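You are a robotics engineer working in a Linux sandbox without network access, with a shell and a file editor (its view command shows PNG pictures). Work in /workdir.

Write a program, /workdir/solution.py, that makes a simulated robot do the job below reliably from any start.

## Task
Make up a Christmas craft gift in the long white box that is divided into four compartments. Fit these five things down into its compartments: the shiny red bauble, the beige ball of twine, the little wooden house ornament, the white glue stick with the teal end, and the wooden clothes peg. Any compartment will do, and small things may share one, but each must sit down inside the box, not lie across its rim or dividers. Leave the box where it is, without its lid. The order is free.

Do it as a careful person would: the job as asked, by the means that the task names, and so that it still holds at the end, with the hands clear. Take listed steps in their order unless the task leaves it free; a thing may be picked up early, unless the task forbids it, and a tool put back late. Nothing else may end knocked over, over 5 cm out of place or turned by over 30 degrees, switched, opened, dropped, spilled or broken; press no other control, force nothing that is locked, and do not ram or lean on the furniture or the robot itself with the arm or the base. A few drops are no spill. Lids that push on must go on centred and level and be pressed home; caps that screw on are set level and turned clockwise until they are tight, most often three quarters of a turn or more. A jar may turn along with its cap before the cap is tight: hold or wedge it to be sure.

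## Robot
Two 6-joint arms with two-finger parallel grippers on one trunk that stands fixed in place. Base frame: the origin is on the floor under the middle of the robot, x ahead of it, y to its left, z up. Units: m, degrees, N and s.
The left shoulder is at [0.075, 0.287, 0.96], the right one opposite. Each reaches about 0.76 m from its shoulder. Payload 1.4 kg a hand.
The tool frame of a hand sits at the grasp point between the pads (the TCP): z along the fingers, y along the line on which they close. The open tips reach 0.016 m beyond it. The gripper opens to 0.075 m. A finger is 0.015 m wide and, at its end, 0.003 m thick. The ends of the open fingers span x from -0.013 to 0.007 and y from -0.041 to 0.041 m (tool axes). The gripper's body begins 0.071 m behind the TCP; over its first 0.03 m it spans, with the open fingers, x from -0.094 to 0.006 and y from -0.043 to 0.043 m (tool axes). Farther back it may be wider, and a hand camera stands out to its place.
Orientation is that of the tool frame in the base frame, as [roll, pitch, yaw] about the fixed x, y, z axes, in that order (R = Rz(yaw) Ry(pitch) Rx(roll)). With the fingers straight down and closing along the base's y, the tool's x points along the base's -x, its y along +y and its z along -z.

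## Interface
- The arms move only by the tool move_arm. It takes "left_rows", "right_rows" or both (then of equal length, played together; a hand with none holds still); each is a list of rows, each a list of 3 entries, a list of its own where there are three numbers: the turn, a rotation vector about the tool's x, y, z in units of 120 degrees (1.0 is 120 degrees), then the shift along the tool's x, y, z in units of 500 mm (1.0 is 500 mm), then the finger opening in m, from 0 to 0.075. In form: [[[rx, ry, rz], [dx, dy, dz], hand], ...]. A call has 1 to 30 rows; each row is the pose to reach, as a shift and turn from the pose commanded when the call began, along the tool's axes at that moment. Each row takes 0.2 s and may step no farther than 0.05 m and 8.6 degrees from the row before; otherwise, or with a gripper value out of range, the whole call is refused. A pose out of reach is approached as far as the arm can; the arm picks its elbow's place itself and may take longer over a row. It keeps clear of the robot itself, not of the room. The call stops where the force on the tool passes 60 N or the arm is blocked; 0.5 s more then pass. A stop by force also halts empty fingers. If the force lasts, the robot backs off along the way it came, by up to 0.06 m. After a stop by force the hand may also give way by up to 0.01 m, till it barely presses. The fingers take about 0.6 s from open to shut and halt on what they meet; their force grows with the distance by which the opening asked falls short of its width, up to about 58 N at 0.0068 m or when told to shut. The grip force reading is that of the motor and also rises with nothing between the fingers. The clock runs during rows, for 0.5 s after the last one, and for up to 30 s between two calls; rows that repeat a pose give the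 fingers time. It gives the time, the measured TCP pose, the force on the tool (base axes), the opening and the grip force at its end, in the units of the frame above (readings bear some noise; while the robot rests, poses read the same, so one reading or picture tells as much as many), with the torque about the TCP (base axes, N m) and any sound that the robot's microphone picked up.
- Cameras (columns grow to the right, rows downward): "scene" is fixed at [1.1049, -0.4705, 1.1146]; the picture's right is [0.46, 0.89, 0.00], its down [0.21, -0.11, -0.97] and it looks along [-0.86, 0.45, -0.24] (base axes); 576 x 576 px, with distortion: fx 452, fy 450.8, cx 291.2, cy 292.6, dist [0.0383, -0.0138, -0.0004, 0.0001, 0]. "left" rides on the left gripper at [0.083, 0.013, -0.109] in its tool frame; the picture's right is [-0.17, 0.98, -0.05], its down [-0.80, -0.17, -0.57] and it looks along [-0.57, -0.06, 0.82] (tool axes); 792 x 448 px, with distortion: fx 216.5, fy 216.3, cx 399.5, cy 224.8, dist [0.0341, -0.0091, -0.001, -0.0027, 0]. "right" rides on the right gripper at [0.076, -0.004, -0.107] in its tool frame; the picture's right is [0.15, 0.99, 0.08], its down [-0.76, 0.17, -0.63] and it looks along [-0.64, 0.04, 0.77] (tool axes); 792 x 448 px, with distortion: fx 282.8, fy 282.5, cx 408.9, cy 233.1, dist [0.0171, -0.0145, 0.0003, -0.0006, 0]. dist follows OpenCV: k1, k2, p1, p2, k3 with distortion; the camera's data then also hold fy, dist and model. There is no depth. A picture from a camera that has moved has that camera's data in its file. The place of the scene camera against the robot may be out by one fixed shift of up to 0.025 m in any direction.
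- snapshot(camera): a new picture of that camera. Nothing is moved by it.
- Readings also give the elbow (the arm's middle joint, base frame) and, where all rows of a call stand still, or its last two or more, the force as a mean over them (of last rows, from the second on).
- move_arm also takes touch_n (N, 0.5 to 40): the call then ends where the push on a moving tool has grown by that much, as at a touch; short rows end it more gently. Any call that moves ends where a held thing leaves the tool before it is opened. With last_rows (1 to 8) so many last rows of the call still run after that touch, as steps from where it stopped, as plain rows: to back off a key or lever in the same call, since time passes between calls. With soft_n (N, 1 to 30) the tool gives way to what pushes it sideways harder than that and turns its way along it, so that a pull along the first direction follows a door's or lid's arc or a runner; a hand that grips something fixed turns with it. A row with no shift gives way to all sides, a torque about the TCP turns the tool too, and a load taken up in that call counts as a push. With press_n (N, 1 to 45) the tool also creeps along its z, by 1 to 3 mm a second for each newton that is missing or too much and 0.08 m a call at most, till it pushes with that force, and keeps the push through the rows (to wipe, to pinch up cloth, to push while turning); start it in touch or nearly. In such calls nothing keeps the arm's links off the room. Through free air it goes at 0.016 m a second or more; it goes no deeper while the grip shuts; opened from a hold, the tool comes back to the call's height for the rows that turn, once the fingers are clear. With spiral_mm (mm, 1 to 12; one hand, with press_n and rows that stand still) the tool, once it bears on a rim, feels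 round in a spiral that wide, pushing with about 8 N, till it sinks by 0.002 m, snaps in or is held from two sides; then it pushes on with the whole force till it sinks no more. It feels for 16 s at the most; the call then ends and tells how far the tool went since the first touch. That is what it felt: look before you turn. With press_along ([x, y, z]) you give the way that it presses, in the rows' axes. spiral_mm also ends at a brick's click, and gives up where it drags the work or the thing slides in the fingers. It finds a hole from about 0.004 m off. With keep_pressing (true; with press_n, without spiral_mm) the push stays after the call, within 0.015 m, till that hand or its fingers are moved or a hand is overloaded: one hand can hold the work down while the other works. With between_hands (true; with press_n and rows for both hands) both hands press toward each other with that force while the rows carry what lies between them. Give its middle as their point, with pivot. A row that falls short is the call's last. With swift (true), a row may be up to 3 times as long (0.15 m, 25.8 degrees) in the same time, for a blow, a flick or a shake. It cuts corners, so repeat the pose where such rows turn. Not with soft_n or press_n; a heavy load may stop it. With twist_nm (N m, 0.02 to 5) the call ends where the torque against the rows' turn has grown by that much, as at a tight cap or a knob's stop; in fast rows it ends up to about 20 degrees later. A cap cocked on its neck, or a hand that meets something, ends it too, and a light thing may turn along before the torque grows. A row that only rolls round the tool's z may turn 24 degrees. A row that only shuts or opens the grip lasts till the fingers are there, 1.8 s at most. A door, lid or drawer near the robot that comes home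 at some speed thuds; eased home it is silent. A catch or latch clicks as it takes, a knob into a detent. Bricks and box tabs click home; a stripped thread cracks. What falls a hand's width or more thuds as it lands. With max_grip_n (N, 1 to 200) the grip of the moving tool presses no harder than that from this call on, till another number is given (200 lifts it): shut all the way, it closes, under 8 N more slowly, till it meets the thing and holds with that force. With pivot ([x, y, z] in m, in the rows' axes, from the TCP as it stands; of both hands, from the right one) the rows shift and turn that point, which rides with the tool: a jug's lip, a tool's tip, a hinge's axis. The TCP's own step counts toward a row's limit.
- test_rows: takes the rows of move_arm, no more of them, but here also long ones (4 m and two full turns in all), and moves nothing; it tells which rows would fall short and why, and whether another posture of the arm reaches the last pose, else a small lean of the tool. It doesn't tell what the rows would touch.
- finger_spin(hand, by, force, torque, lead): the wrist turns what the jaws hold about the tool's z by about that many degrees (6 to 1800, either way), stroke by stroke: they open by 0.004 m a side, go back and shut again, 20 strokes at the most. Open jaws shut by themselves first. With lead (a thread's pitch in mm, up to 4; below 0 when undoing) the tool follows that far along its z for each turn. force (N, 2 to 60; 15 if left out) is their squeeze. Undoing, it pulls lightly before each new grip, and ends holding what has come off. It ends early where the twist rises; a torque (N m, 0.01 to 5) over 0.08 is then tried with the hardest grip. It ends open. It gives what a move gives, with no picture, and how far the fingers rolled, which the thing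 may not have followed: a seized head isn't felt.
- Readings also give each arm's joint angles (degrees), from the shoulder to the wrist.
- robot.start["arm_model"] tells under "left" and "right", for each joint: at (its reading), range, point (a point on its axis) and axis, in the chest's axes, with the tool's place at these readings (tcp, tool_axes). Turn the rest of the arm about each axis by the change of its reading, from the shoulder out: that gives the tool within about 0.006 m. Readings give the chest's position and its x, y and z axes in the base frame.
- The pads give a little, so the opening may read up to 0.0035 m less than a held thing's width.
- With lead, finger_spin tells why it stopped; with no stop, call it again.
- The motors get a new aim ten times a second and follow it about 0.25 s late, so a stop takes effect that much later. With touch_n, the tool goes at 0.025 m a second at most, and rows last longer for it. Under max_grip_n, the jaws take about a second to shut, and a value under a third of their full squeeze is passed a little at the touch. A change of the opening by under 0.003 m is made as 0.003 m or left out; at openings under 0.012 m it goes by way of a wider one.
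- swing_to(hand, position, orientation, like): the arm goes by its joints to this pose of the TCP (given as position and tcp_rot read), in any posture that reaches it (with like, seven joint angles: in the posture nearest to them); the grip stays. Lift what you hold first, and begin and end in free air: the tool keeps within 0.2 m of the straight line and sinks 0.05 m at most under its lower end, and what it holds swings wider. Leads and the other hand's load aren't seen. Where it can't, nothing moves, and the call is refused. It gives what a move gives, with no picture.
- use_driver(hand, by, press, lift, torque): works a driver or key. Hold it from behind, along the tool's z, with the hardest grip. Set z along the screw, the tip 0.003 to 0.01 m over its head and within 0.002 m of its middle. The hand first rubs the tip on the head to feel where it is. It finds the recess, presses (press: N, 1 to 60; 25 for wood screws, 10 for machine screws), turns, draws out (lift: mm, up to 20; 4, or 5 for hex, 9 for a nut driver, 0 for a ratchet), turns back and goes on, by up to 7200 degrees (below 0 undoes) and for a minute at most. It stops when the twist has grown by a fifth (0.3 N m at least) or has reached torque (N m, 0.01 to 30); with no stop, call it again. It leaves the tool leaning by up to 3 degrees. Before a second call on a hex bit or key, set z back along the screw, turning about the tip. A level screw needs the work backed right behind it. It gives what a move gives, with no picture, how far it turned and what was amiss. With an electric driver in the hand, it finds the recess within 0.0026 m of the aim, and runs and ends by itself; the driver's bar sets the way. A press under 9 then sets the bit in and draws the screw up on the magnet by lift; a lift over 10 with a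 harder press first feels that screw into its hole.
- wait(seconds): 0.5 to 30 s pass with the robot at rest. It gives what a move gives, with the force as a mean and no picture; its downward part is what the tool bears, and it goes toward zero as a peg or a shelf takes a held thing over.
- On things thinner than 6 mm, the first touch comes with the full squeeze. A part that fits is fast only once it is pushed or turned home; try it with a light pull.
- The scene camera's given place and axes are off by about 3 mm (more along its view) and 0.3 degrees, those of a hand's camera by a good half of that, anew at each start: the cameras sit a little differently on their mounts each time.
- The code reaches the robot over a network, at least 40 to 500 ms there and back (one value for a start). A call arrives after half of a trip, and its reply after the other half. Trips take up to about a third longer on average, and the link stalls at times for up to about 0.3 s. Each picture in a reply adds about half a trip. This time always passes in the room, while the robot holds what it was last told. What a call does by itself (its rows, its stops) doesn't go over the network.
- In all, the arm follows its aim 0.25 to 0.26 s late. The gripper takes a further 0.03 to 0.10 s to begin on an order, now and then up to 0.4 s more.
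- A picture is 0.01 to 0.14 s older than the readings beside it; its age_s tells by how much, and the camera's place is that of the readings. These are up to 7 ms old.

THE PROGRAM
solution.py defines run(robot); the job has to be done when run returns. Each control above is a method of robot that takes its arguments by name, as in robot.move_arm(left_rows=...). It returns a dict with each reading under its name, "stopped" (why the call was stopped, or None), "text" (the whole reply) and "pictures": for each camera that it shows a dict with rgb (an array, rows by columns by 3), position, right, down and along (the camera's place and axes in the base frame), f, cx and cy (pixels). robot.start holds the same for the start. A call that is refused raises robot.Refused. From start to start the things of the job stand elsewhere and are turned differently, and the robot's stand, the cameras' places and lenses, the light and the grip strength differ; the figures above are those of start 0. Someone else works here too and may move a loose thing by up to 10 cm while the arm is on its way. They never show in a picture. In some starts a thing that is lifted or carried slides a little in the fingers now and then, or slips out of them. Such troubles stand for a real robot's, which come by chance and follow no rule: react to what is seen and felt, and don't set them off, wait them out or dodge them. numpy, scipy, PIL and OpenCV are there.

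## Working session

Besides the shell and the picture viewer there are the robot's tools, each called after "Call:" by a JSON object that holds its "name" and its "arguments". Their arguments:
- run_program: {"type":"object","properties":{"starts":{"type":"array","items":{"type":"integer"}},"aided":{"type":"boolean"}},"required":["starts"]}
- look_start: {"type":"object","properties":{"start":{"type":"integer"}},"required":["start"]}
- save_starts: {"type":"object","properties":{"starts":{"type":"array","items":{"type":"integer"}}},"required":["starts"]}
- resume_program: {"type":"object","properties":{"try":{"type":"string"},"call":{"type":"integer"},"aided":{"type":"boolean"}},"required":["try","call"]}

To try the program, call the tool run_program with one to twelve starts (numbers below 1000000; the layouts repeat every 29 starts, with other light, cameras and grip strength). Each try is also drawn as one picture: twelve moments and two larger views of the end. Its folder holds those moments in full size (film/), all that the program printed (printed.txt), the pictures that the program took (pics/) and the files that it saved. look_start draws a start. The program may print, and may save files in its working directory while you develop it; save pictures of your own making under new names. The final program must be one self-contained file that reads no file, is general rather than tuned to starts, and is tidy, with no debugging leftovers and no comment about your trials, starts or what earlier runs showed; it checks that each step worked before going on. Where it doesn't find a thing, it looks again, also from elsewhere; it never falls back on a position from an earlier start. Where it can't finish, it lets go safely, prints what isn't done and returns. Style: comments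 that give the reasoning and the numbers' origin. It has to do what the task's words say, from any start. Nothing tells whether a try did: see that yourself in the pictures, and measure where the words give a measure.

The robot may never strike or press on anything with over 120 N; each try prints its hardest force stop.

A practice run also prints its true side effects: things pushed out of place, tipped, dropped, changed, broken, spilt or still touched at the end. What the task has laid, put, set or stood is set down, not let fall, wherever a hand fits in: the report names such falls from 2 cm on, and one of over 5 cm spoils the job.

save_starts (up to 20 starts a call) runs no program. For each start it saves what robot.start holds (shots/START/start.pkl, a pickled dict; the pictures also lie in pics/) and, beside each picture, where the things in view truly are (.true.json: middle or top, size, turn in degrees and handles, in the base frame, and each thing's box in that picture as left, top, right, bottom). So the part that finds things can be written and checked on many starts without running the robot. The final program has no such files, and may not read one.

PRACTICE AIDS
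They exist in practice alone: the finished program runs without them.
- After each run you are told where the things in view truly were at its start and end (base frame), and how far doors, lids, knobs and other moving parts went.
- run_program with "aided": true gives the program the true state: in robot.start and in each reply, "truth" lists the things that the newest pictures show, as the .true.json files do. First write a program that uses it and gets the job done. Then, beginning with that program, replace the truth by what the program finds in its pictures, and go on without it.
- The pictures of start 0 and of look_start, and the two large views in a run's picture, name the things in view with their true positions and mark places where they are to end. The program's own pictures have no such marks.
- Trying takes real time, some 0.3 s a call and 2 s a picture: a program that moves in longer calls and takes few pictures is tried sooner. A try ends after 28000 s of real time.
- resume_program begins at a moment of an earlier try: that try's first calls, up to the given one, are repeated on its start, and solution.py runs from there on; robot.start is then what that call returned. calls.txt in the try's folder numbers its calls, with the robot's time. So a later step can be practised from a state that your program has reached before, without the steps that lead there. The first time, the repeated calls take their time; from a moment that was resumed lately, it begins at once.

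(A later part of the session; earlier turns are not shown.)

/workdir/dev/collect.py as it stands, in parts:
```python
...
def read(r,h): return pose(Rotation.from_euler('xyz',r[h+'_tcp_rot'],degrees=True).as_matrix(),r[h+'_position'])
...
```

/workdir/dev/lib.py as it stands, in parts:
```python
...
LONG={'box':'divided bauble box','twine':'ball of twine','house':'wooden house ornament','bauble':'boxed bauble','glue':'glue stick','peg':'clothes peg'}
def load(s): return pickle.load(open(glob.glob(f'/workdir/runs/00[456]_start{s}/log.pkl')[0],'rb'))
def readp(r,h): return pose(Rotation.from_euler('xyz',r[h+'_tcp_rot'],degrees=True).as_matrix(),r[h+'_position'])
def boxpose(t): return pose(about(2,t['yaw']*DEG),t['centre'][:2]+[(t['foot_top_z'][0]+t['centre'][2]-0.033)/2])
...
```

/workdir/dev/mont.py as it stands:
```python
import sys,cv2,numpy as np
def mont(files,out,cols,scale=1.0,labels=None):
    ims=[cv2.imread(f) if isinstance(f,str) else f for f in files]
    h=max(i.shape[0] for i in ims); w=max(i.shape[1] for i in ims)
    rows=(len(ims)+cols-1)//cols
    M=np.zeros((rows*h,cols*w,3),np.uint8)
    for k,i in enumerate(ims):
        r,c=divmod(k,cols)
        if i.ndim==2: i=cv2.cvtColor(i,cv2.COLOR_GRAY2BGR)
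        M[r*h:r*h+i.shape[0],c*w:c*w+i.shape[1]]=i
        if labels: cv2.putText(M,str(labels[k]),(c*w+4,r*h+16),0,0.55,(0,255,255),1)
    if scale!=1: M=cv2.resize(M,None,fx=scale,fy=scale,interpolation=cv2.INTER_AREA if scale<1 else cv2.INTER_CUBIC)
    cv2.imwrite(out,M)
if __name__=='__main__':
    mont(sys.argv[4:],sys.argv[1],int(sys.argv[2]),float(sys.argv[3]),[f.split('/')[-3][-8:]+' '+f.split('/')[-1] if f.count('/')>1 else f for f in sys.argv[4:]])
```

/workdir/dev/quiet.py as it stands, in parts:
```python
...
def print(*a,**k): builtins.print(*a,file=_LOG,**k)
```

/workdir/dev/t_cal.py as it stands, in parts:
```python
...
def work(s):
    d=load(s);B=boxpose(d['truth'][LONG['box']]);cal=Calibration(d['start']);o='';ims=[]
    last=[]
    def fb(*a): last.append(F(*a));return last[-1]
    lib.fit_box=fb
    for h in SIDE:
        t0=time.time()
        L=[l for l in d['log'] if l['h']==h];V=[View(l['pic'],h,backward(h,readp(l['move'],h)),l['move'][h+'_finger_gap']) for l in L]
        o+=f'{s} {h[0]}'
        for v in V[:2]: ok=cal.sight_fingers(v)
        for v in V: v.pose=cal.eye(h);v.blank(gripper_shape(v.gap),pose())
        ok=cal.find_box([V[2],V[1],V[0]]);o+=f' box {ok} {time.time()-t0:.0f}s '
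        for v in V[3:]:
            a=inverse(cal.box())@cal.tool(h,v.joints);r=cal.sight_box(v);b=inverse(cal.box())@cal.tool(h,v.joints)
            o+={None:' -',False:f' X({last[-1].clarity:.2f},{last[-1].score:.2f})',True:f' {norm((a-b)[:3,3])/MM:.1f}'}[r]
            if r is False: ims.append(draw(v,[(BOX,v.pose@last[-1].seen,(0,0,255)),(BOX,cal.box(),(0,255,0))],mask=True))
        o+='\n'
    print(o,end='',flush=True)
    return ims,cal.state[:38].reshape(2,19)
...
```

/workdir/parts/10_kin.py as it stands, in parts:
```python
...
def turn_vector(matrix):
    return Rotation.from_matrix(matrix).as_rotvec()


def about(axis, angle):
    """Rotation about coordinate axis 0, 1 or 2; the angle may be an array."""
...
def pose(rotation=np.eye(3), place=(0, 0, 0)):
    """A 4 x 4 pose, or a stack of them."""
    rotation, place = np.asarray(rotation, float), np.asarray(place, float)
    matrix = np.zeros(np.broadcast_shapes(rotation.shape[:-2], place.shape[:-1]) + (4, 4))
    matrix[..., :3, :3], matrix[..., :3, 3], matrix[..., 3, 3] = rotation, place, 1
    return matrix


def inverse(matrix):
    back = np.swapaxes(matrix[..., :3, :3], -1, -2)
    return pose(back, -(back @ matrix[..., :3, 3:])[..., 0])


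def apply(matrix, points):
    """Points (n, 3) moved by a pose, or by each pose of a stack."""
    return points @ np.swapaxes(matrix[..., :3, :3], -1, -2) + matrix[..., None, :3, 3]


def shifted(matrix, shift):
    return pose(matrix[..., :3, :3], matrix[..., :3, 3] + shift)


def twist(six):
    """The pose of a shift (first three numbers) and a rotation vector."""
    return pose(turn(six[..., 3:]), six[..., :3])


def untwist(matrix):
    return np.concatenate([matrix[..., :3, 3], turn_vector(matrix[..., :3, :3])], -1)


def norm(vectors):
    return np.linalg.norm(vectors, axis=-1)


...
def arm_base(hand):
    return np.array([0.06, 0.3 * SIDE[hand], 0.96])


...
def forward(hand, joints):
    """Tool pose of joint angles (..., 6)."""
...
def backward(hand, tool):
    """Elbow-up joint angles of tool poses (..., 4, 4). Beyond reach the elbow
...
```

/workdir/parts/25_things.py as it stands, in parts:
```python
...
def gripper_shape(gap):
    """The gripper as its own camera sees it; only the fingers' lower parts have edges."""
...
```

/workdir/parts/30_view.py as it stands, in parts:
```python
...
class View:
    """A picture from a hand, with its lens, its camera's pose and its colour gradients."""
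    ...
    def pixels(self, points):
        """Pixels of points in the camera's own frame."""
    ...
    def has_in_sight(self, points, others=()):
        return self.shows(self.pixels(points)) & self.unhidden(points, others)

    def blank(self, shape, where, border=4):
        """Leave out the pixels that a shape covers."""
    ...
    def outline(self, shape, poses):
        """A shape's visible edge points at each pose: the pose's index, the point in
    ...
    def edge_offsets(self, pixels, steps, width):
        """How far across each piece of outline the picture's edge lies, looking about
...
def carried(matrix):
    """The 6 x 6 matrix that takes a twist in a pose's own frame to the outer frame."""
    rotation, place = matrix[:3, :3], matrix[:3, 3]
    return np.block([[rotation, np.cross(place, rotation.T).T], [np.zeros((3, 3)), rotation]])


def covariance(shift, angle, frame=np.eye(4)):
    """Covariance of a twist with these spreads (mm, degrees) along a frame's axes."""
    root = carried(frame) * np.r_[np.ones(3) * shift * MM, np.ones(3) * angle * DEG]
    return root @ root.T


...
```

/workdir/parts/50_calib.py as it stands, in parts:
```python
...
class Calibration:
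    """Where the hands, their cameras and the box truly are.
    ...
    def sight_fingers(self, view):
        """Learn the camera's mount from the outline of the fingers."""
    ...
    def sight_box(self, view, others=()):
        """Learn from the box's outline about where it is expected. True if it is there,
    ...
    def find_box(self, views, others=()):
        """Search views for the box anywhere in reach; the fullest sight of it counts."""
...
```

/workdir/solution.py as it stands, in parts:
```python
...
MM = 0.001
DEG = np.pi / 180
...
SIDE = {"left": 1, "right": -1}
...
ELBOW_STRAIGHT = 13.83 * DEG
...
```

```bash
cd /workdir && cat > dev/t5.py <<'E'
from lib import *
s,h=5,'left'
d=load(s);B=boxpose(d['truth'][LONG['box']]);cal=Calibration(d['start'])
L=[l for l in d['log'] if l['h']==h];V=[View(l['pic'],h,backward(h,readp(l['move'],h)),l['move'][h+'_finger_gap']) for l in L]
print(untwist(inverse(cal.mount[h])@inverse(readp(L[0]['move'],h))@V[0].pose)/np.repeat([MM,DEG],3))
U=np.r_[[DEG]*7,np.repeat([MM,DEG,MM,DEG],3)]
le=cal.learn
def learn(p,seen,known):
    m=untwist(inverse(p(cal.state))@seen)/np.repeat([MM,DEG],3)
    r=le(p,seen,known);print(r,m,np.sqrt(np.diag(np.linalg.inv(known)))/np.repeat([MM,DEG],3),'\n    ',cal.state[:19]/U,cal.state[38:]);return r
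cal.learn=learn
for v in V[:2]: ok=cal.sight_fingers(v)
for v in V: v.pose=cal.eye(h);v.blank(gripper_shape(v.gap),pose())
ok=cal.find_box([V[2],V[1],V[0]])
for v in V[3:]: cal.sight_box(v)
print(d['truth'][LONG['box']])
E
python dev/t5.py
```

```text
[ 0.1   0.16 -0.01 -0.04 -0.05  0.04]
True [-0.13 -0.52  2.87  0.05 -0.15  0.  ] [0.31 0.38 0.56 0.46 0.58 0.8 ] 
     [ 0.    0.    0.    0.    0.    0.    0.    0.    0.    0.    0.   -1.2   0.    0.43  1.57 -1.93 -0.01  0.02  0.02] [0.55 0.   0.76 0.  ]
True [-0.3  -0.09  0.77  0.06 -0.15  0.01] [0.31 0.38 0.57 0.47 0.59 0.81] 
     [ 0.    0.    0.    0.    0.    0.    0.    0.    0.    0.    0.   -1.2   0.    0.44  1.75 -2.28 -0.    0.03  0.03] [0.55 0.   0.76 0.  ]
True [-44.24 -96.36  15.51  -1.4   -6.27   7.14] [0.15 0.55 0.4  0.18 0.17 0.15] 
     [ 0.    0.19  0.11  5.43  0.04 -0.03  0.2   0.02  0.02 -0.33  0.03 -1.01  0.    0.46  1.86 -2.27  0.05  0.02  0.03] [ 0.46 -0.09  0.76  0.12]
True [-5.24 -1.8   0.94 -0.19  0.52  0.13] [0.15 0.39 0.45 0.24 0.15 0.09] 
     [-0.01  0.03  0.11  6.52 -0.19  0.77  0.09  0.03  0.02 -0.92 -0.14 -1.51 -0.02  0.7   1.44 -2.26 -0.17 -0.08  0.01] [ 0.45 -0.09  0.77  0.11]
False [-9.39 -1.84 -2.76 -0.09  0.48 -0.01] [0.37 1.43 1.1  0.35 0.27 0.22] 
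     [-0.01  0.03  0.11  6.52 -0.19  0.77  0.09  0.03  0.02 -0.92 -0.14 -1.51 -0.02  0.7   1.44 -2.26 -0.17 -0.08  0.01] [ 0.45 -0.09  0.77  0.11]
True [-9.39 -1.84 -2.76 -0.09  0.48 -0.01] [0.37 1.43 1.1  0.35 0.27 0.22] 
     [-0.01  0.03  0.09  6.05 -0.2   0.44  0.12  0.23  0.13 -0.33 -0.12 -1.52 -0.01  0.7   1.42 -2.27 -0.18 -0.08  0.01] [ 0.44 -0.09  0.77  0.12]
True [ 5.69  0.38  2.3  -0.16 -0.24  0.5 ] [0.67 1.   1.22 0.71 0.65 0.81] 
     [-0.03  0.19  0.17  5.51  0.06 -0.44  0.23 -0.13  0.07 -1.21  0.05 -1.43 -0.04  0.81  1.48 -2.13 -0.22 -0.16 -0.  ] [ 0.45 -0.09  0.77  0.13]
True [-0.04  0.6  -0.57 -0.04 -0.03 -0.08] [3.96 5.83 7.56 5.75 3.65 5.23] 
     [-0.03  0.17  0.16  5.57  0.01 -0.6   0.22 -0.15  0.04 -1.1   0.   -1.42 -0.04  0.83  1.47 -2.13 -0.23 -0.15 -0.01] [ 0.45 -0.09  0.77  0.14]
False [14.31 -8.25  2.3  -0.51 -1.56  0.31] [0.34 0.58 0.66 0.34 0.33 0.35] 
     [-0.03  0.17  0.16  5.57  0.01 -0.6   0.22 -0.15  0.04 -1.1   0.   -1.42 -0.04  0.83  1.47 -2.13 -0.23 -0.15 -0.01] [ 0.45 -0.09  0.77  0.14]
True [14.31 -8.25  2.3  -0.51 -1.56  0.31] [0.34 0.58 0.66 0.34 0.33 0.35] 
     [-0.03  0.2   0.16  6.67  0.29 -0.39  0.33 -0.47  0.27 -1.19 -0.02 -1.37 -0.05  0.82  1.43 -2.14 -0.24 -0.15 -0.  ] [ 0.46 -0.09  0.77  0.13]
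True [ 3.73 -1.75  0.62 -0.04 -0.25 -0.33] [0.51 0.8  0.76 0.27 0.35 0.47] 
     [-0.03  0.31  0.15  6.3   0.36  0.03  0.47 -0.54  0.31 -0.14 -0.05 -1.29 -0.05  0.82  1.34 -2.14 -0.28 -0.14  0.  ] [ 0.46 -0.09  0.76  0.12]
True [-8.86  8.48 -3.5   0.23  0.62  0.56] [0.14 0.35 0.23 0.23 0.09 0.12] 
     [-0.04  0.26  0.1   6.39 -0.03  2.43  0.56  0.04  0.04  0.44 -0.54 -1.11 -0.06  0.82  1.27 -1.93 -0.41 -0.25 -0.01] [ 0.45 -0.09  0.76  0.09]
True [-0.76  1.07 -1.14  0.28  0.18  0.23] [0.15 0.35 0.22 0.23 0.09 0.12] 
     [-0.05  0.25  0.1   6.29 -0.13  2.48  0.59  0.07  0.04  0.59 -0.63 -1.1  -0.07  0.9   1.28 -1.91 -0.42 -0.29 -0.02] [ 0.45 -0.09  0.76  0.09]
False [ 6.14 -3.81 -1.25  0.53  0.15 -0.44] [0.08 0.09 0.12 0.07 0.08 0.04] 
     [-0.05  0.25  0.1   6.29 -0.13  2.48  0.59  0.07  0.04  0.59 -0.63 -1.1  -0.07  0.9   1.28 -1.91 -0.42 -0.29 -0.02] [ 0.45 -0.09  0.76  0.09]
True [ 6.14 -3.81 -1.25  0.53  0.15 -0.44] [0.08 0.09 0.12 0.07 0.08 0.04] 
     [-0.05  0.23  0.07  5.97 -0.    2.26  0.55 -0.38  0.38  0.51 -0.66 -1.09 -0.07  0.84  1.27 -1.9  -0.42 -0.28 -0.02] [ 0.46 -0.09  0.76  0.08]
False [-27.37  -2.52   3.89  -1.19   0.91   0.29] [0.36 1.41 1.09 0.34 0.27 0.22] 
     [-0.05  0.23  0.07  5.97 -0.    2.26  0.55 -0.38  0.38  0.51 -0.66 -1.09 -0.07  0.84  1.27 -1.9  -0.42 -0.28 -0.02] [ 0.46 -0.09  0.76  0.08]
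True [-27.37  -2.52   3.89  -1.19   0.91   0.29] [0.36 1.41 1.09 0.34 0.27 0.22] 
     [-0.05  0.23  0.    5.4  -0.79  0.36  0.52  0.2   0.11  0.81 -0.52 -1.01 -0.07  0.79  1.24 -1.91 -0.45 -0.29 -0.02] [ 0.45 -0.09  0.76  0.12]
{'name': 'divided bauble box', 'centre': [0.476, -0.086, 0.793], 'size': [0.27, 0.13, 0.066], 'yaw': 8.0, 'tilt': 0, 'foot_top_z': [0.76, 0.826]}
```

```bash
cd /workdir && cat > dev/armerr3.py <<'E'
from lib import *
from scipy.optimize import minimize
R=pickle.load(open('dev/boxfit.pkl','rb'))
G=[]
for s in range(14):
    d=load(s);B=boxpose(d['truth'][LONG['box']]);cal=Calibration(d['start'])
    for h in SIDE:
        g=[];l=[l for l in d['log'] if l['h']==h][0]
        for _ in range(2): cal.sight_fingers(View(l['pic'],h,None,l['move'][h+'_finger_gap']))
        for l,r in zip(d['log'],R[s]):
            if l['h']!=h or r[1]<0.4 or r[0]/r[1]<0.47: continue
            C0=View(l['pic']).pose;T=C0@inverse(cal.mount[h]);Tt=B@inverse(r[2])@C0@inverse(cal.eye(h));q=backward(h,T)
            A=carried(inverse(T)@r[2]); C=A@np.linalg.inv(r[3]+1e-3*np.eye(6))@A.T
            g.append(dict(e=untwist(inverse(T)@Tt),C=C,T=T,Tt=Tt,q=q,cmd=l['cmd'],tag=l['tag'],s=s,h=h))
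        G.append(g)
        E=np.array([np.r_[about(2,-x['q'][0])@(x['Tt']-x['T'])[:3,3]/MM,about(2,-x['q'][0])@x['T'][:3,:3]@x['e'][3:]/DEG] for x in g])
        if len(g): print(s,h[0],len(g),np.median(E,0).round(1),E.std(0).round(1))
pickle.dump(G,open('dev/armerr.pkl','wb'))
E
python dev/armerr3.py
```

```text
0 l 10 [-3.9  3.3 -2.7  0.   2.5 -3. ] [3.5 2.7 2.7 0.6 0.3 0.2]
0 r 5 [-2.8 -3.3 -4.2 -0.4  1.2  1.9] [1.1 2.2 1.1 0.6 0.3 0.2]
1 l 8 [ 0.7 -3.3  4.   1.5 -3.  -3.5] [2.5 2.3 2.1 0.4 0.4 0.2]
1 r 7 [ 1.7  1.4 -1.2 -2.9 -0.2  1.3] [1.1 1.3 1.7 0.4 0.4 0.3]
2 l 10 [-2.4 -1.3 -0.9 -1.6 -0.5 -2.3] [1.1 1.5 1.5 0.7 0.3 0.3]
2 r 10 [-1.7 -1.3 -2.   1.  -0.6  2. ] [1.  0.9 1.  0.5 0.4 0.2]
3 l 7 [-3.5  2.1 -2.7 -0.5  1.6  2.7] [1.3 1.6 1.2 0.3 0.3 0.2]
3 r 7 [-1.8 -0.9 -3.4 -1.2  0.8 -2.6] [1.2 1.5 1.6 0.4 0.3 0.1]
4 l 8 [-0.9 -2.5 -0.4  1.3 -1.3 -0.8] [0.8 1.6 0.9 0.6 0.4 0.2]
4 r 11 [-3.9 -0.7 -3.7  0.7  1.2  2.1] [1.9 3.7 0.8 0.5 0.7 0.4]
5 l 9 [-13.9  11.9 -15.8   0.4   7.    0.6] [7.5 5.3 6.9 0.5 0.9 0.3]
5 r 7 [-2.2  2.5  1.8  0.1 -1.9 -1.9] [0.9 1.9 2.4 0.2 0.3 0.2]
6 l 7 [-2.2 -9.1  2.3  2.2 -2.8 -2.2] [1.4 3.5 2.  0.5 0.3 0.5]
6 r 7 [ 0.2  1.7  0.7 -1.3 -1.4  4.2] [1.7 1.3 1.3 0.5 0.3 0.1]
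7 l 5 [-7.3  6.6 -8.5 -1.   3.3  0.2] [2.  2.7 3.6 0.2 0.4 0.4]
7 r 7 [-3.4 -3.7 -4.9  1.1  1.9  3.1] [1.2 2.5 1.6 0.6 0.4 0.2]
8 l 8 [-4.7  1.8 -4.  -1.7  3.5 -0.8] [0.8 5.1 3.2 0.6 0.6 0.4]
8 r 9 [-2.3 -1.4 -3.1  0.1  0.6 -2.7] [2.7 2.3 0.7 0.3 0.4 0.2]
9 l 5 [-5.1  4.9 -5.   0.3  2.5  0.9] [1.2 2.5 1.5 0.3 0.2 0.1]
9 r 12 [-2.2 -1.3 -1.5  0.6  0.7 -1. ] [1.5 1.2 0.8 0.3 0.3 0.2]
10 l 4 [-1.4 -2.6 -0.8 -0.2 -1.2  1.4] [1.1 0.4 0.4 0.3 0.1 0.1]
10 r 9 [-1.8  2.1  0.3  0.4 -1.7 -2.2] [1.5 1.4 1.1 0.3 0.3 0.2]
11 l 6 [-1.5  0.1 -2.5  0.2 -0.3 -0.1] [1.5 0.7 0.6 0.4 0.2 0.1]
11 r 6 [-4.5  1.  -4.5 -1.   2.   2.2] [2.  5.2 3.7 0.6 0.4 0.4]
12 l 9 [-3.3 -0.5 -2.  -0.1  0.8 -0.5] [0.6 1.9 3.1 0.5 0.5 0.2]
12 r 10 [-1.7  0.4 -1.1  0.  -1.3 -0.3] [0.7 1.5 1.7 0.5 0.5 0.2]
13 l 7 [-4.6  3.1 -6.2 -0.6  2.3  4.3] [2.4 2.1 2.9 0.9 0.3 0.3]
13 r 8 [-0.9  1.  -1.1 -2.6 -0.4  3.1] [1.4 1.6 1.6 0.4 0.2 0.2]
```

```bash
cd /workdir && cat > dev/armerr4.py <<'E'
from lib import *
from scipy.optimize import least_squares
G=pickle.load(open('dev/armerr.pkl','rb'))
def model(h,q,p):
    a=np.sin(np.cumsum(q[...,1:4],-1)-[0,ELBOW_STRAIGHT,0]);load=a*[1,.6,.15]@(np.tri(3,6,1)*(np.arange(6)>0))
    return pose(place=arm_base(h))@twist(p[7:13])@pose(place=-arm_base(h))@forward(h,q+p[:6]+p[6]*load)@twist(p[13:19])
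U=np.r_[[DEG]*7,np.repeat([MM,DEG,MM,DEG],3)]
for name,sd in dict(now=[.3,.4,.3,5,5,5,1]+[30]*3+[1.5]*3+[.5]*3+[.2]*3,joints=[5,5,5,5,5,5,1]+[1]*3+[.1]*3+[.5]*3+[.2]*3,tool=[.3,.4,.3,5,5,5,1]+[1]*3+[.1]*3+[30]*3+[2]*3,all=[5,5,5,5,5,5,1]+[30]*3+[1]*3+[10]*3+[.2]*3).items():
    tot=0;P=[]
    for g in G:
        h=g[0]['h'];q=np.array([x['q'] for x in g]);Tt=np.array([x['Tt'] for x in g]);Wt=np.array([np.linalg.inv(np.linalg.cholesky(x['C']+covariance(.5,.07))) for x in g])
        def f(z): return np.r_[(Wt@untwist(inverse(model(h,q,z*sd*U))@Tt)[...,None]).ravel(),z]
        r=least_squares(f,np.zeros(19),loss='soft_l1',f_scale=2);tot+=r.cost;P.append(r.x*sd)
        if (g[0]['s'],h) in((5,'left'),(8,'left'),(6,'left')): print(name,round(r.cost),(r.x*sd).round(1))
    print(name,tot,'\n  mean',np.mean(P,0).round(1),'\n  sd',np.std(P,0).round(1))
E
python dev/armerr4.py
```

```text
now 130 [ 0.  -0.  -1.4  6.2 -0.5 -0.6  1.5 18.3  6.2  1.8  0.1 -0.4  0.1 -0.8 -5.  -0.3  0.3 -0.6  0.1]
now 14 [ -0.   -0.2   0.1  -2.8  -1.4   2.    0.9 -11.6  -3.4   1.6  -0.1  -1.2  -0.7   0.7   0.1   0.1   0.1  -0.2  -0. ]
now 28 [ 0.   0.2  0.3  3.5  2.   1.4  1.  15.8 -2.6 -2.4 -0.2 -1.5  0.9  0.1  0.2 -0.1 -0.  -0.5 -0. ]
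now 821.2241833103429 
  mean [ 0.   0.   0.1  0.6  0.1 -0.1  0.6  3.4  0.2 -1.8  0.  -1.1  0.1  0.2 -0.1 -0.1  0.  -0.3 -0. ] 
  sd [0.  0.2 0.3 2.  1.3 2.4 0.3 7.6 3.9 2.4 0.3 0.4 0.6 0.4 1.  0.1 0.1 0.1 0. ]
joints 158 [ 0.5  0.9 -3.1  7.1 -0.5 -0.2  1.5 13.3  3.7  0.7  0.2 -0.2  0.  -1.3 -3.3 -1.   0.3 -0.8  0.1]
joints 44 [-0.9 -1.8  0.6 -2.7 -1.5  1.9  1.1 -8.2 -2.2  0.   0.1 -0.5 -0.   0.8  0.2 -0.2  0.2 -0.3 -0. ]
joints 74 [ 1.1  0.1  0.6  2.9  2.   1.6  0.7 14.1 -2.9  0.3  0.1 -0.8  0.   0.3 -0.1 -0.1  0.1 -0.3  0. ]
joints 1389.9320658121255 
  mean [ 0.1 -0.5 -0.   0.5  0.1 -0.1  0.7  2.1 -0.1 -0.1  0.  -0.3  0.   0.2 -0.  -0.1 -0.  -0.3 -0. ] 
  sd [0.6 1.1 1.3 2.3 1.2 2.3 0.3 5.2 2.4 0.6 0.1 0.2 0.  0.5 0.7 0.2 0.2 0.1 0. ]
tool 131 [  0.8   0.6  -0.7   5.1  -0.8   0.2   1.4  13.3   1.4  -0.4   0.1  -0.    0.1  -1.8  -5.6 -10.6   0.2  -0.8   0.1]
tool 46 [-0.8 -0.7 -0.  -2.4 -1.5  1.8  0.7 -8.1 -3.   0.1  0.1 -0.4 -0.1  1.6  0.6 -2.4  0.2 -0.4  0.3]
tool 77 [ 0.9  0.2  0.3  3.1  1.9  1.3  0.7 14.2 -2.4 -0.3  0.  -0.7  0.1  0.9  0.2 -0.8  0.2 -0.3  0.2]
tool 1348.2961426482655 
  mean [ 0.1 -0.1  0.1  0.4  0.1 -0.1  0.5  2.1 -0.3 -0.4  0.  -0.3  0.   0.6  0.1 -2.  -0.  -0.4 -0. ] 
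  sd [0.5 0.4 0.3 1.8 1.2 2.  0.2 5.7 1.8 0.5 0.1 0.2 0.  1.1 1.3 2.2 0.2 0.1 0.3]
all 86 [  0.2   1.4  -3.9   8.3  -0.5  -0.3   1.   17.6   4.  -27.3   0.2  -0.5   0.   -0.8  -3.6 -22.    0.3  -0.4   0. ]
all 12 [ -0.7  -0.8   0.5  -3.   -1.4   2.    0.9 -10.3  -3.5   1.1  -0.   -1.1  -0.    1.1   0.4  -0.1   0.1  -0.2   0. ]
all 26 [ 0.9  0.6  0.4  3.4  2.1  1.4  0.7 15.8 -2.8 -4.3 -0.1 -1.5  0.   0.3  0.3 -2.5  0.  -0.4  0. ]
all 677.4352437593299 
  mean [ 0.1 -0.1  0.   0.8  0.1 -0.1  0.5  4.6  0.4 -7.8 -0.  -1.   0.   0.4 -0.1 -5.1  0.  -0.3 -0. ] 
  sd [0.6 1.  1.  2.4 1.3 2.4 0.3 7.9 3.8 8.9 0.3 0.4 0.  0.6 1.  6.4 0.1 0.1 0. ]
```

```bash
cd /workdir && cat > dev/armerr5.py <<'E'
from lib import *
from scipy.optimize import least_squares
G=pickle.load(open('dev/armerr.pkl','rb'))
exec(open('dev/armerr4.py').read().split('for name')[0])
sd=np.array([.3,.4,.3,5,5,5,1]+[30]*3+[1.5]*3+[.5]*3+[.2]*3)
for g in G:
    h=g[0]['h']
    if (g[0]['s'],h) not in((5,'left'),(7,'left'),(0,'left'),(4,'right')): continue
    q=np.array([x['q'] for x in g]);Tt=np.array([x['Tt'] for x in g]);Wt=np.array([np.linalg.inv(np.linalg.cholesky(x['C']+covariance(2,.07))) for x in g])
    def f(z): return np.r_[(Wt@untwist(inverse(model(h,q,z*sd*U))@Tt)[...,None]).ravel(),z]
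    r=least_squares(f,np.zeros(19));print((r.x*sd).round(1));M=model(h,q,r.x*sd*U)
    for x,m in zip(g,M):
        A=about(2,-x['q'][0]);print(f"{x['tag'][-8:]:8}",(x['q']/DEG).round(),'true-read',((x['Tt']-x['T'])[:3,3]/MM).round(1),(A@turn_vector(x['Tt'][:3,:3]@x['T'][:3,:3].T)/DEG).round(1),'res',(A@(x['Tt']-m)[:3,3]/MM).round(1),(A@turn_vector(x['Tt'][:3,:3]@m[:3,:3].T)/DEG).round(1))
E
python dev/armerr5.py
```

```text
[-0.   0.3  0.1  2.4  0.7  2.9  0.4 10.6  0.6 -1.8  0.2 -0.8 -0.2  0.   0.1 -0.1  0.1 -0.2 -0. ]
survey   [-11.  10.  84.  85.   0.  -1.] true-read [5.3 3.5 0.7] [-0.7  2.7 -3.3] res [5.6 2.7 0.5] [-0.2  0.4 -0.3]
survey   [-10.  36.  51.  85.  -0.   5.] true-read [-2.   0.9 -0.4] [-0.1  2.3 -3. ] res [-1.5 -0.8  1.3] [ 0.1 -0.1  0.1]
survey   [-31.  35.  54.  85.   0. -31.] true-read [-2.4  7.7 -4.3] [ 0.  2. -3.] res [-2.5  0.7 -1.5] [-0.1 -0.6  0.1]
twine hi [ -2.   2. 113.  55.   1. -54.] true-read [-4.7 -1.1 -2.2] [ 0.1  2.2 -3. ] res [-1.5 -1.1 -0.1] [-0.1  0.   0. ]
ament hi [-3. 43. 55. 72. -1. 42.] true-read [-0.2  0.7 -2.1] [-0.1  2.6 -3. ] res [-0.9  1.1  0.9] [ 0.1 -0.   0.1]
ament lo [-3. 43. 67. 56. -1. 42.] true-read [-4.1  1.2 -3.3] [ 0.   2.4 -2.5] res [-4.6  1.2  0.4] [ 0.  -0.2  0.7]
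box      [-39.  26.  99.  36.   2. -53.] true-read [-1.6  8.3 -7.3] [ 1.2  2.7 -3.1] res [-0.2 -1.  -0.3] [ 0.1  0.1 -0. ]
box      [-39.  26.  99.  35.   2. -53.] true-read [-1.   8.9 -7.2] [ 1.2  2.7 -3. ] res [-0.1 -0.2 -0.1] [0.1 0.1 0.1]
box      [-41.  37.  82.  43.  -1.  35.] true-read [ 1.7  7.5 -6. ] [ 0.7  3.  -3.3] res [-0.4 -0.4  0.5] [-0.1  0.  -0.1]
again    [-11.  11.  84.  85.  -0.  -0.] true-read [ 1.7  2.  -1.3] [-0.6  2.3 -3.1] res [ 2.4  0.6 -1.5] [-0.1 -0.  -0.1]
[-0.   0.   0.1  1.4 -1.5 -2.4  0.4  5.5  1.6 -4.1 -0.1 -0.9 -0.5  0.   0.1 -0.1 -0.2 -0.2 -0. ]
survey   [10. 11. 84. 85. -0. -0.] true-read [-7.7  5.  -5.1] [ 0.6 -0.5  1.3] res [-4.6  5.  -3.5] [-0.8 -1.5 -0.7]
survey   [ 9. 36. 52. 85.  0. -6.] true-read [-2.7 -0.5 -3.1] [1.3 1.1 2.1] res [-1.1 -0.2 -0.7] [ 0.2 -0.1 -0. ]
survey   [32. 35. 54. 85. -0. 31.] true-read [-1.9 -5.9 -3.6] [1.2 0.9 2.1] res [-2.1 -2.4 -0.4] [ 0.4 -0.4  0.1]
auble hi [ -2.  15. 100.  56.   0.  -7.] true-read [-1.3  1.8 -3.4] [1.3 1.2 2.1] res [ 0.7  0.2 -1. ] [ 0.   0.2 -0.1]
auble lo [ -2.  18. 111.  35.   0.  -7.] true-read [-1.1  2.7 -3. ] [0.9 1.2 2.3] res [ 0.7  1.4 -0.1] [-0.   0.2 -0. ]
s peg hi [ 26.  12. 104.  55.   0. -26.] true-read [-0.6 -4.4 -5.1] [1.2 0.8 1.9] res [-1.  -2.5 -1.7] [ 0.3 -0.5 -0.2]
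s peg lo [ 25.  15. 115.  34.   1. -27.] true-read [-0.6 -1.4 -3.5] [0.7 1.6 2.3] res [0.2 0.8 0.4] [0.1 0.3 0. ]
box      [ 37.  25. 101.  34.   0.  -3.] true-read [-1.4 -4.7 -4.1] [0.2 1.4 2.4] res [-1.4  0.9  1. ] [-0.   0.   0.1]
box      [ 36.  24. 102.  34.   0.  -4.] true-read [-1.1 -5.3 -3.9] [0.2 1.5 2.3] res [-1.6  0.2  1.2] [ 0.   0.1 -0. ]
box      [31. 32. 94. 35. -2. 81.] true-read [-3.  -2.6 -3.7] [-0.3  1.3  2.4] res [-0.3  1.6  1.9] [-0.2  0.   0.2]
again    [10. 11. 83. 85. -0.  0.] true-read [-7.7  5.4 -5.2] [ 0.6 -0.5  1.5] res [-4.5  5.4 -3.6] [-0.8 -1.5 -0.4]
[ 0.  -0.3 -0.3  4.9 -0.6 -0.5  2.  17.1  3.2  6.2 -0.2 -0.7  0.  -0.2 -1.2 -0.1  0.2 -0.5  0.1]
survey   [-10.  11.  84.  84.   0.  -0.] true-read [-2.3  5.6  0.5] [0.3 5.5 0.6] res [ 3.3 -1.8 -5.1] [ 0.  -0.3  0.2]
survey   [-9. 36. 51. 81.  0.  6.] true-read [-9.9  6.4 -5.5] [0.1 6.3 0.9] res [-4.2 -1.9 -0.1] [-0.  -0.4  0.4]
survey   [-31.  35.  54.  81.   0. -31.] true-read [-1.8 15.4 -7.3] [0.9 6.  0.7] res [-0.3 -0.3 -2.1] [ 0.1 -0.6  0.2]
ament hi [-24.  54.  36.  71.  -1.  49.] true-read [-12.6  18.5 -15.8] [-0.2  7.8  0.6] res [-7.   0.7  0.7] [-0.2  0.2  0.2]
ament lo [-23.  64.  28.  71.  -1.  50.] true-read [-18.5  20.9 -16.6] [-0.2  7.7  1.1] res [-11.6   1.    1.7] [-0.2 -0.   0.6]
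box      [-47.  45.  70.  46.   1. -56.] true-read [  3.8  22.9 -16.6] [1.  7.  0.2] res [ 3.9  1.4 -0.3] [-0.2 -0.2 -0.6]
box      [-47.  44.  71.  46.   2. -55.] true-read [  3.5  22.4 -16.6] [1.  7.  0.2] res [ 3.9  1.1 -0.3] [-0.1 -0.1 -0.5]
box      [-49.  59.  41.  60.  -1.  33.] true-read [ -2.2  27.8 -16.3] [0.4 7.5 0.7] res [-2.   0.3  3. ] [ 0.1 -0.2  0.2]
again    [-11.  11.  83.  84.  -0.  -0.] true-read [-1.   4.7 -0.5] [0.4 5.5 0.2] res [ 4.7 -2.5 -6.1] [ 0.  -0.3 -0.2]
[ 0.  -0.1  0.   2.3  2.2 -0.5  0.6  9.1  6.  -1.1  0.8 -1.   0.2 -0.   0.  -0.  -0.1 -0.  -0. ]
survey   [-9. 36. 51. 85. -0.  6.] true-read [-3.8  1.3 -2.2] [-1.3  2.4  0.5] res [-0.6 -0.9 -1.7] [ 0.  -0.1 -0. ]
survey   [-31.  35.  54.  86.   0. -31.] true-read [-0.9  8.2 -5.1] [-1.2  2.6  0.8] res [ 1.2  2.6 -2.6] [-0.3 -0.3  0.1]
box      [-33.  63.  33.  61.   1. -30.] true-read [-3.2  9.5 -8.5] [-0.9  3.3 -0. ] res [ 0.  -1.2  0.7] [ 0.1 -0.  -0.1]
box      [-33.  66.  29.  63.   1. -30.] true-read [-4.1 11.5 -9.1] [-1.   3.4  0.2] res [-1.7 -0.1  0. ] [-0.   0.1  0.2]
box      [-36.  66.  31.  50.  -2.  58.] true-read [ -1.1  10.9 -12.7] [-1.   3.3 -0.4] res [0.2 0.1 1.9] [ 0. -0. -0.]
```

```bash
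cd /workdir && cat > dev/armerr6.py <<'E'
from lib import *
from scipy.optimize import least_squares
G=pickle.load(open('dev/armerr.pkl','rb'))
Q0={(s,h):backward(h,readp(load(s)['start'],h)) for s in range(14) for h in SIDE}
def bent(h,q,p):
    a=np.sin(np.cumsum(q[...,1:4],-1)-[0,ELBOW_STRAIGHT,0]);z=0*a[...,0];pt=q[...,1:4].sum(-1)
    b=np.stack([z,a@[1,.6,.15]*(p[6]+p[19]),a@[0,.6,.15]*(p[6]+p[20]),a[...,2]*(p[6]+p[21])+p[22]*np.tanh(a[...,2]/.1)+p[23]*np.cos(q[...,5]),p[24]*np.sin(q[...,5]),z],-1)
    return forward(h,q+p[:6]+b+p[25:31]*(q-[0,.5,1.4,1,0,0]))
def model(h,q,p,q0,k):
    c=(forward(h,q0)-bent(h,q0,p))[:3,3]*k
    return pose(place=arm_base(h)+c)@twist(p[7:13])@pose(place=-arm_base(h))@bent(h,q,p)@twist(p[13:19])
U=np.r_[[DEG]*7,np.repeat([MM,DEG,MM,DEG],3),[DEG]*12]
J=[.3,.4,.3,3,3,3,1];E=[.5]*3+[.3]*3
def work(a):
    name,(sd,k)=a;tot=0;P=[];o=''
    for g in G:
        h=g[0]['h'];q=np.array([x['q'] for x in g]);Tt=np.array([x['Tt'] for x in g]);Wt=np.array([np.linalg.inv(np.linalg.cholesky(x['C']+covariance(.5,.07))) for x in g])
        def f(z): return np.r_[(Wt@untwist(inverse(model(h,q,z*sd*U,Q0[g[0]['s'],h],k))@Tt)[...,None]).ravel(),z]
        r=least_squares(f,np.zeros(31),loss='soft_l1',f_scale=2,max_nfev=15);tot+=r.cost+.5*np.linalg.slogdet(r.jac.T@r.jac)[1];P.append(r.x*sd)
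        if (g[0]['s'],h) in((5,'left'),): o+=f'5l {round(r.cost)} {(r.x*sd).round(1)}\n'
    print(name,tot,'\n'+o+'  mean',np.mean(P,0).round(1),'\n  sd',np.std(P,0).round(1),flush=True)
from multiprocessing import Pool
Pool(2).map(work,dict(one=(J+[10]*3+[1]*3+E+[0]*12,0),comp=(J+[3]*3+[1]*3+E+[0]*12,1),sep=(J+[3]*3+[1]*3+E+[1,1,2]+[0]*9,1),back=(J+[3]*3+[1]*3+E+[1,1,2,.5,.5,.5]+[0]*6,1),gain=(J+[3]*3+[1]*3+E+[1,1,2,0,0,0]+[.5]*6,1)).items(),1)
E
python dev/armerr6.py
```

```text
one 1773.814363378582 
5l 113 [ 0.  -0.3 -1.2  6.  -0.7 -0.6  1.6 18.3  4.2  0.4 -0.1 -0.4  0.2 -0.6 -4.6 -0.2  0.3 -0.7  0.3  0.   0.   0.   0.   0.   0.   0.   0.   0.   0.   0.   0. ]
  mean [ 0.  -0.   0.   0.7  0.1 -0.1  0.6  3.4  0.1 -2.9  0.  -1.1  0.1  0.3 -0.1 -0.1  0.  -0.3 -0.   0.   0.   0.   0.   0.   0.   0.   0.   0.   0.   0.   0. ] 
  sd [0.  0.2 0.3 2.  1.3 2.4 0.3 7.6 3.5 2.4 0.3 0.4 0.6 0.4 0.9 0.1 0.1 0.1 0.1 0.  0.  0.  0.  0.  0.  0.  0.  0.  0.  0.  0. ]
comp 1757.3841498491508 
5l 124 [-0.2 -0.3 -1.1  5.9 -0.6 -0.4  1.5  1.7 20.7 -2.2  0.  -0.3  0.6 -0.6 -5.1 -0.2  0.2 -0.7  0.2  0.   0.   0.   0.   0.   0.   0.   0.   0.   0.   0.   0. ]
  mean [-0.  -0.1  0.   0.6  0.1 -0.1  0.6  0.1  1.7 -4.7  0.  -1.   0.1  0.3 -0.1  0.  -0.  -0.3 -0.   0.   0.   0.   0.   0.   0.   0.   0.   0.   0.   0.   0. ] 
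  sd [0.2 0.2 0.3 2.  1.3 2.4 0.3 2.  6.  2.2 0.3 0.4 0.5 0.4 1.  0.1 0.1 0.1 0.1 0.  0.  0.  0.  0.  0.  0.  0.  0.  0.  0.  0. ]
sep 1736.3702157213638 
5l 89 [-0.1  0.6 -0.2  6.  -0.7 -0.1  0.1  0.4 16.  -4.2  0.1 -0.1  0.9 -0.7 -3.4 -0.   0.3 -0.7  0.4  0.6 -1.8  5.7  0.   0.   0.   0.   0.   0.   0.   0.   0. ]
  mean [-0.   0.  -0.   0.7  0.1 -0.1  0.3  0.1  1.6 -5.   0.  -0.9  0.1  0.3 -0.1  0.1  0.  -0.3  0.   0.1 -0.   0.9  0.   0.   0.   0.   0.   0.   0.   0.   0. ] 
  sd [0.2 0.2 0.1 2.  1.3 2.4 0.2 1.9 5.3 2.3 0.2 0.4 0.5 0.4 0.7 0.1 0.1 0.1 0.1 0.2 0.5 1.1 0.  0.  0.  0.  0.  0.  0.  0.  0. ]
back 1762.7744691481976 
5l 83 [-0.2  0.6 -0.2  7.4 -0.7 -0.1  0.   0.5 17.6 -5.2  0.  -0.3  0.9 -0.  -3.8  0.   0.4 -0.4  0.3  0.7 -2.1  4.7 -0.1 -1.3  0.3  0.   0.   0.   0.   0.   0. ]
  mean [-0.   0.1 -0.   0.6  0.1 -0.2  0.3  0.3  1.6 -5.1  0.1 -0.9  0.1  0.3 -0.1  0.1  0.  -0.3 -0.   0.1  0.   0.7  0.1  0.1  0.   0.   0.   0.   0.   0.   0. ] 
  sd [0.2 0.2 0.1 2.1 1.3 2.3 0.2 1.9 5.5 2.3 0.3 0.3 0.5 0.2 0.8 0.1 0.1 0.2 0.1 0.2 0.5 1.  0.2 0.4 0.1 0.  0.  0.  0.  0.  0. ]
gain 1801.2047609314282 
5l 85 [-0.1  0.5 -0.2  5.7 -0.6  0.1  0.2 -0.6 15.2 -4.8  0.1 -0.1  1.1 -0.7 -3.8 -0.   0.3 -0.7  0.4  0.5 -1.4  5.9 -0.  -0.  -0.   0.2 -0.1 -0.   0.1  0.  -0.2]
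  mean [-0.   0.  -0.   0.7  0.1 -0.2  0.3  0.3  1.6 -4.9  0.  -0.9  0.1  0.3 -0.1  0.1  0.  -0.3  0.   0.1  0.   0.8  0.   0.   0.  -0.  -0.1 -0.2 -0.1  0.  -0. ] 
  sd [0.2 0.1 0.1 1.9 1.3 2.4 0.2 1.9 5.1 2.4 0.3 0.4 0.5 0.4 0.7 0.1 0.1 0.1 0.1 0.2 0.4 1.2 0.  0.  0.  0.2 0.2 0.2 0.2 0.  0.1]
```

```bash
cd /workdir && cat > dev/t6.py <<'E'
from lib import *
# single-view check of the lens: does freeing f, cx, cy, k1 improve the box fit?
for s,h in ((5,'left'),(0,'left'),(4,'right'),(7,'left'),(2,'left')):
    d=load(s);R=pickle.load(open('dev/boxfit.pkl','rb'))[s];I=[i for i,l in enumerate(d['log']) if l['h']==h and R[i][1]>.45 and R[i][0]/R[i][1]>.45]
    V=[View(d['log'][i]['pic']) for i in I];W=[R[i][2] for i in I]
    for v,i in zip(V,I): v.usable=R[i][4]
    f0,c0,l0=V[0].focal.copy(),V[0].centre.copy(),V[0].lens.copy();p=np.zeros(5)
    def setp(v,p): v.focal=f0*(1+p[0]/100);v.centre=c0+p[1:3];v.lens=l0+[p[3]/1e3,p[4]/1e3,0,0,0]
    for it in range(8):
        H=np.eye(5)*1e-2;g=np.zeros(5);rs=[]
        for k,v in enumerate(V):
            setp(v,p);W[k],_=fit([v],BOX,W[k],covariance(50,10),(1.5,1,1))
            _,P,px,st=v.outline(BOX,W[k][None]);m=v.has_in_sight(P);P,px,st=P[m],px[m],st[m];n,o,t=v.edge_offsets(px,st,1);w=np.sqrt(t*norm(st)/15)/.3
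            A=np.stack([((v.pixels(apply(twist(e*1e-5),P))-px)*n).sum(-1)/1e-5 for e in np.eye(6)],-1)*w[:,None];L=[]
            for e in np.eye(5): setp(v,p+e*1e-3);L.append(((v.pixels(P)-px)*n).sum(-1)/1e-3)
            L=np.array(L).T*w[:,None];L-=A@np.linalg.lstsq(A,L,rcond=None)[0];H+=L.T@L;g+=L.T@(o*w);rs.append(np.sqrt((o*o*t).sum()/t.sum()))
        if it in(0,7): print(s,h,f0,l0*1e3,p,np.sqrt(np.diag(np.linalg.inv(H))),np.round(np.mean(rs),3))
        p=p+np.linalg.solve(H,g)
E
python dev/t6.py
```

```text
5 left [194.  193.8] [19.6  4.3 -1.9  1.   0. ] [0. 0. 0. 0. 0.] [0.2  0.2  0.3  1.77 0.63] 0.328
5 left [194.  193.8] [19.6  4.3 -1.9  1.   0. ] [ 0.12 -0.71 -0.11 -3.99  0.45] [0.2  0.2  0.3  1.75 0.62] 0.317
0 left [216.5 216.3] [34.1 -9.1 -1.  -2.7  0. ] [0. 0. 0. 0. 0.] [0.12 0.17 0.22 0.88 0.18] 0.327
0 left [216.5 216.3] [34.1 -9.1 -1.  -2.7  0. ] [ 0.14 -0.32  0.2  -1.53  0.27] [0.12 0.18 0.22 0.87 0.17] 0.325
4 right [224.5 224.1] [12.5  8.8 -0.8  0.7  0. ] [0. 0. 0. 0. 0.] [0.1  0.18 0.22 1.34 0.56] 0.413
4 right [224.5 224.1] [12.5  8.8 -0.8  0.7  0. ] [ 0.06 -0.2   0.13  1.35 -1.83] [0.1  0.18 0.22 1.33 0.54] 0.409
7 left [276.4 275.7] [ 23.5 -15.3  -0.9  -0.6   0. ] [0. 0. 0. 0. 0.] [0.1  0.24 0.32 2.04 1.1 ] 0.309
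7 left [276.4 275.7] [ 23.5 -15.3  -0.9  -0.6   0. ] [-0.01 -0.35  0.77 -4.62  0.49] [0.1  0.24 0.32 2.01 1.07] 0.295
2 left [250.6 252. ] [-14.1   4.   -0.3  -1.5   0. ] [0. 0. 0. 0. 0.] [0.11 0.18 0.27 1.36 0.63] 0.319
2 left [250.6 252. ] [-14.1   4.   -0.3  -1.5   0. ] [ 0.23 -0.59 -0.07 -1.25  0.09] [0.11 0.18 0.28 1.35 0.62] 0.316
```

```bash
cd /workdir && cat > dev/armerr7.py <<'E'
from lib import *
from scipy.optimize import least_squares
G=pickle.load(open('dev/armerr.pkl','rb'))
def model(h,q,p):
    a=np.sin(np.cumsum(q[...,1:4],-1)-[0,ELBOW_STRAIGHT,0]);z=0*a[...,0]
    b=np.stack([z,a@[1,.6,.15]*p[6],a@[0,.6,.15]*p[6],a[...,2]*p[19],z,z],-1)
    T=forward(h,q+p[:6]+b);T=shifted(T,about(2,q[...,0])@p[20:23]+about(2,q[...,0])@about(1,q[...,1:4].sum(-1))@p[23:26])
    return pose(place=arm_base(h))@twist(p[7:13])@pose(place=-arm_base(h))@T@twist(p[13:19])
U=np.r_[[DEG]*7,np.repeat([MM,DEG,MM,DEG],3),DEG,[MM]*6]
J=[.3,.4,.3,3,3,3,1]+[10]*3+[1]*3
def work(a):
    name,sd=a;tot=0;P=[];o=''
    for g in G:
        h=g[0]['h'];q=np.array([x['q'] for x in g]);Tt=np.array([x['Tt'] for x in g]);Wt=np.array([np.linalg.inv(np.linalg.cholesky(x['C']+covariance(.5,.07))) for x in g])
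        def f(z): return np.r_[(Wt@untwist(inverse(model(h,q,z*sd*U))@Tt)[...,None]).ravel(),z]
        r=least_squares(f,np.zeros(26),max_nfev=15);tot+=r.cost+.5*np.linalg.slogdet(r.jac.T@r.jac)[1];P.append(r.x*sd)
        if (g[0]['s'],h) in((5,'left'),): o+=f'5l {round(r.cost)} {(r.x*sd).round(1)}\n'
    print(name,tot,'\n'+o+'  mean',np.mean(P,0).round(1),'\n  sd',np.std(P,0).round(1),flush=True)
from multiprocessing import Pool
Pool(2).map(work,dict(a=J+[.5]*3+[.3]*3+[2]+[0]*6,toolrot=J+[5]*3+[3]*3+[2]+[0]*6,rad=J+[.5]*3+[.3]*3+[2]+[10]*3+[0]*3,wr=J+[.5]*3+[.3]*3+[2]+[0]*3+[10]*3).items(),1)
E
python dev/armerr7.py
```

```text
toolrot 2097.955660207293 
5l 92 [ 0.1  0.8 -0.6  5.1 -0.7 -0.5  0.6 15.5  0.7  1.1 -0.3 -0.4  0.7 -0.9 -4.8  3.2  0.3 -0.7  0.8  5.7  0.   0.   0.   0.   0.   0. ]
  mean [ 0.   0.1  0.   0.7  0.1 -0.1  0.4  3.6  0.1 -4.4  0.  -1.1  0.1  0.5 -0.1 -0.6  0.  -0.3 -0.1  1.2  0.   0.   0.   0.   0.   0. ] 
  sd [0.1 0.3 0.2 1.9 1.3 1.3 0.2 7.5 3.2 4.6 0.2 0.4 0.6 0.7 1.3 3.1 0.2 0.1 1.1 1.  0.  0.  0.  0.  0.  0. ]
a 1938.8313077463451 
5l 127 [ 0.1  0.9 -1.   5.4 -0.8 -0.4  0.6 14.8 -1.4 -3.1 -0.3 -0.3  0.7 -0.6 -2.9 -0.1  0.3 -0.7  0.8  6.   0.   0.   0.   0.   0.   0. ]
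  mean [ 0.   0.1 -0.   0.7  0.1 -0.1  0.4  3.1  0.  -4.   0.  -1.1  0.1  0.3 -0.  -0.   0.  -0.3  0.   1.3  0.   0.   0.   0.   0.   0. ] 
  sd [0.1 0.3 0.3 1.9 1.3 2.4 0.2 7.3 3.3 3.1 0.2 0.4 0.6 0.4 0.6 0.1 0.2 0.1 0.2 1.1 0.  0.  0.  0.  0.  0. ]
wr 1980.139717734339 
5l 118 [  0.    0.6  -0.8   5.5  -0.7  -0.8   0.9  12.7  -4.7 -16.8  -0.3  -0.6   0.4  -0.4  -2.9  -0.    0.3  -0.7   0.8   4.6  -0.   -0.   -0.   -4.7   7.1 -13.8]
  mean [ 0.   0.1 -0.   0.8  0.1 -0.2  0.4  2.8 -0.7 -6.7  0.  -1.1  0.   0.3 -0.1  0.   0.  -0.3  0.   1.1  0.   0.   0.  -0.9  1.4 -2.3] 
  sd [0.1 0.3 0.2 1.9 1.3 2.4 0.2 7.7 3.7 4.9 0.3 0.4 0.6 0.3 0.6 0.  0.2 0.1 0.2 0.9 0.  0.  0.  1.9 2.9 4. ]
rad 1961.182953601992 
5l 123 [ 0.   1.  -0.8  5.1 -0.8 -0.9  0.6 14.1 -3.2 -0.8 -0.3 -0.5  0.4 -0.3 -3.  -0.1  0.3 -0.7  0.8  6.  -0.5  5.5 -0.9  0.   0.   0. ]
  mean [ 0.   0.2 -0.   0.6  0.1 -0.2  0.4  4.  -0.3 -1.6  0.  -1.   0.1  0.2 -0.1 -0.   0.  -0.3  0.   1.3 -1.9  0.9 -1.7  0.   0.   0. ] 
  sd [0.1 0.2 0.2 1.9 1.3 2.4 0.2 7.8 3.5 1.5 0.3 0.4 0.6 0.3 0.6 0.1 0.1 0.2 0.2 1.  2.9 3.2 1.5 0.  0.  0. ]
```

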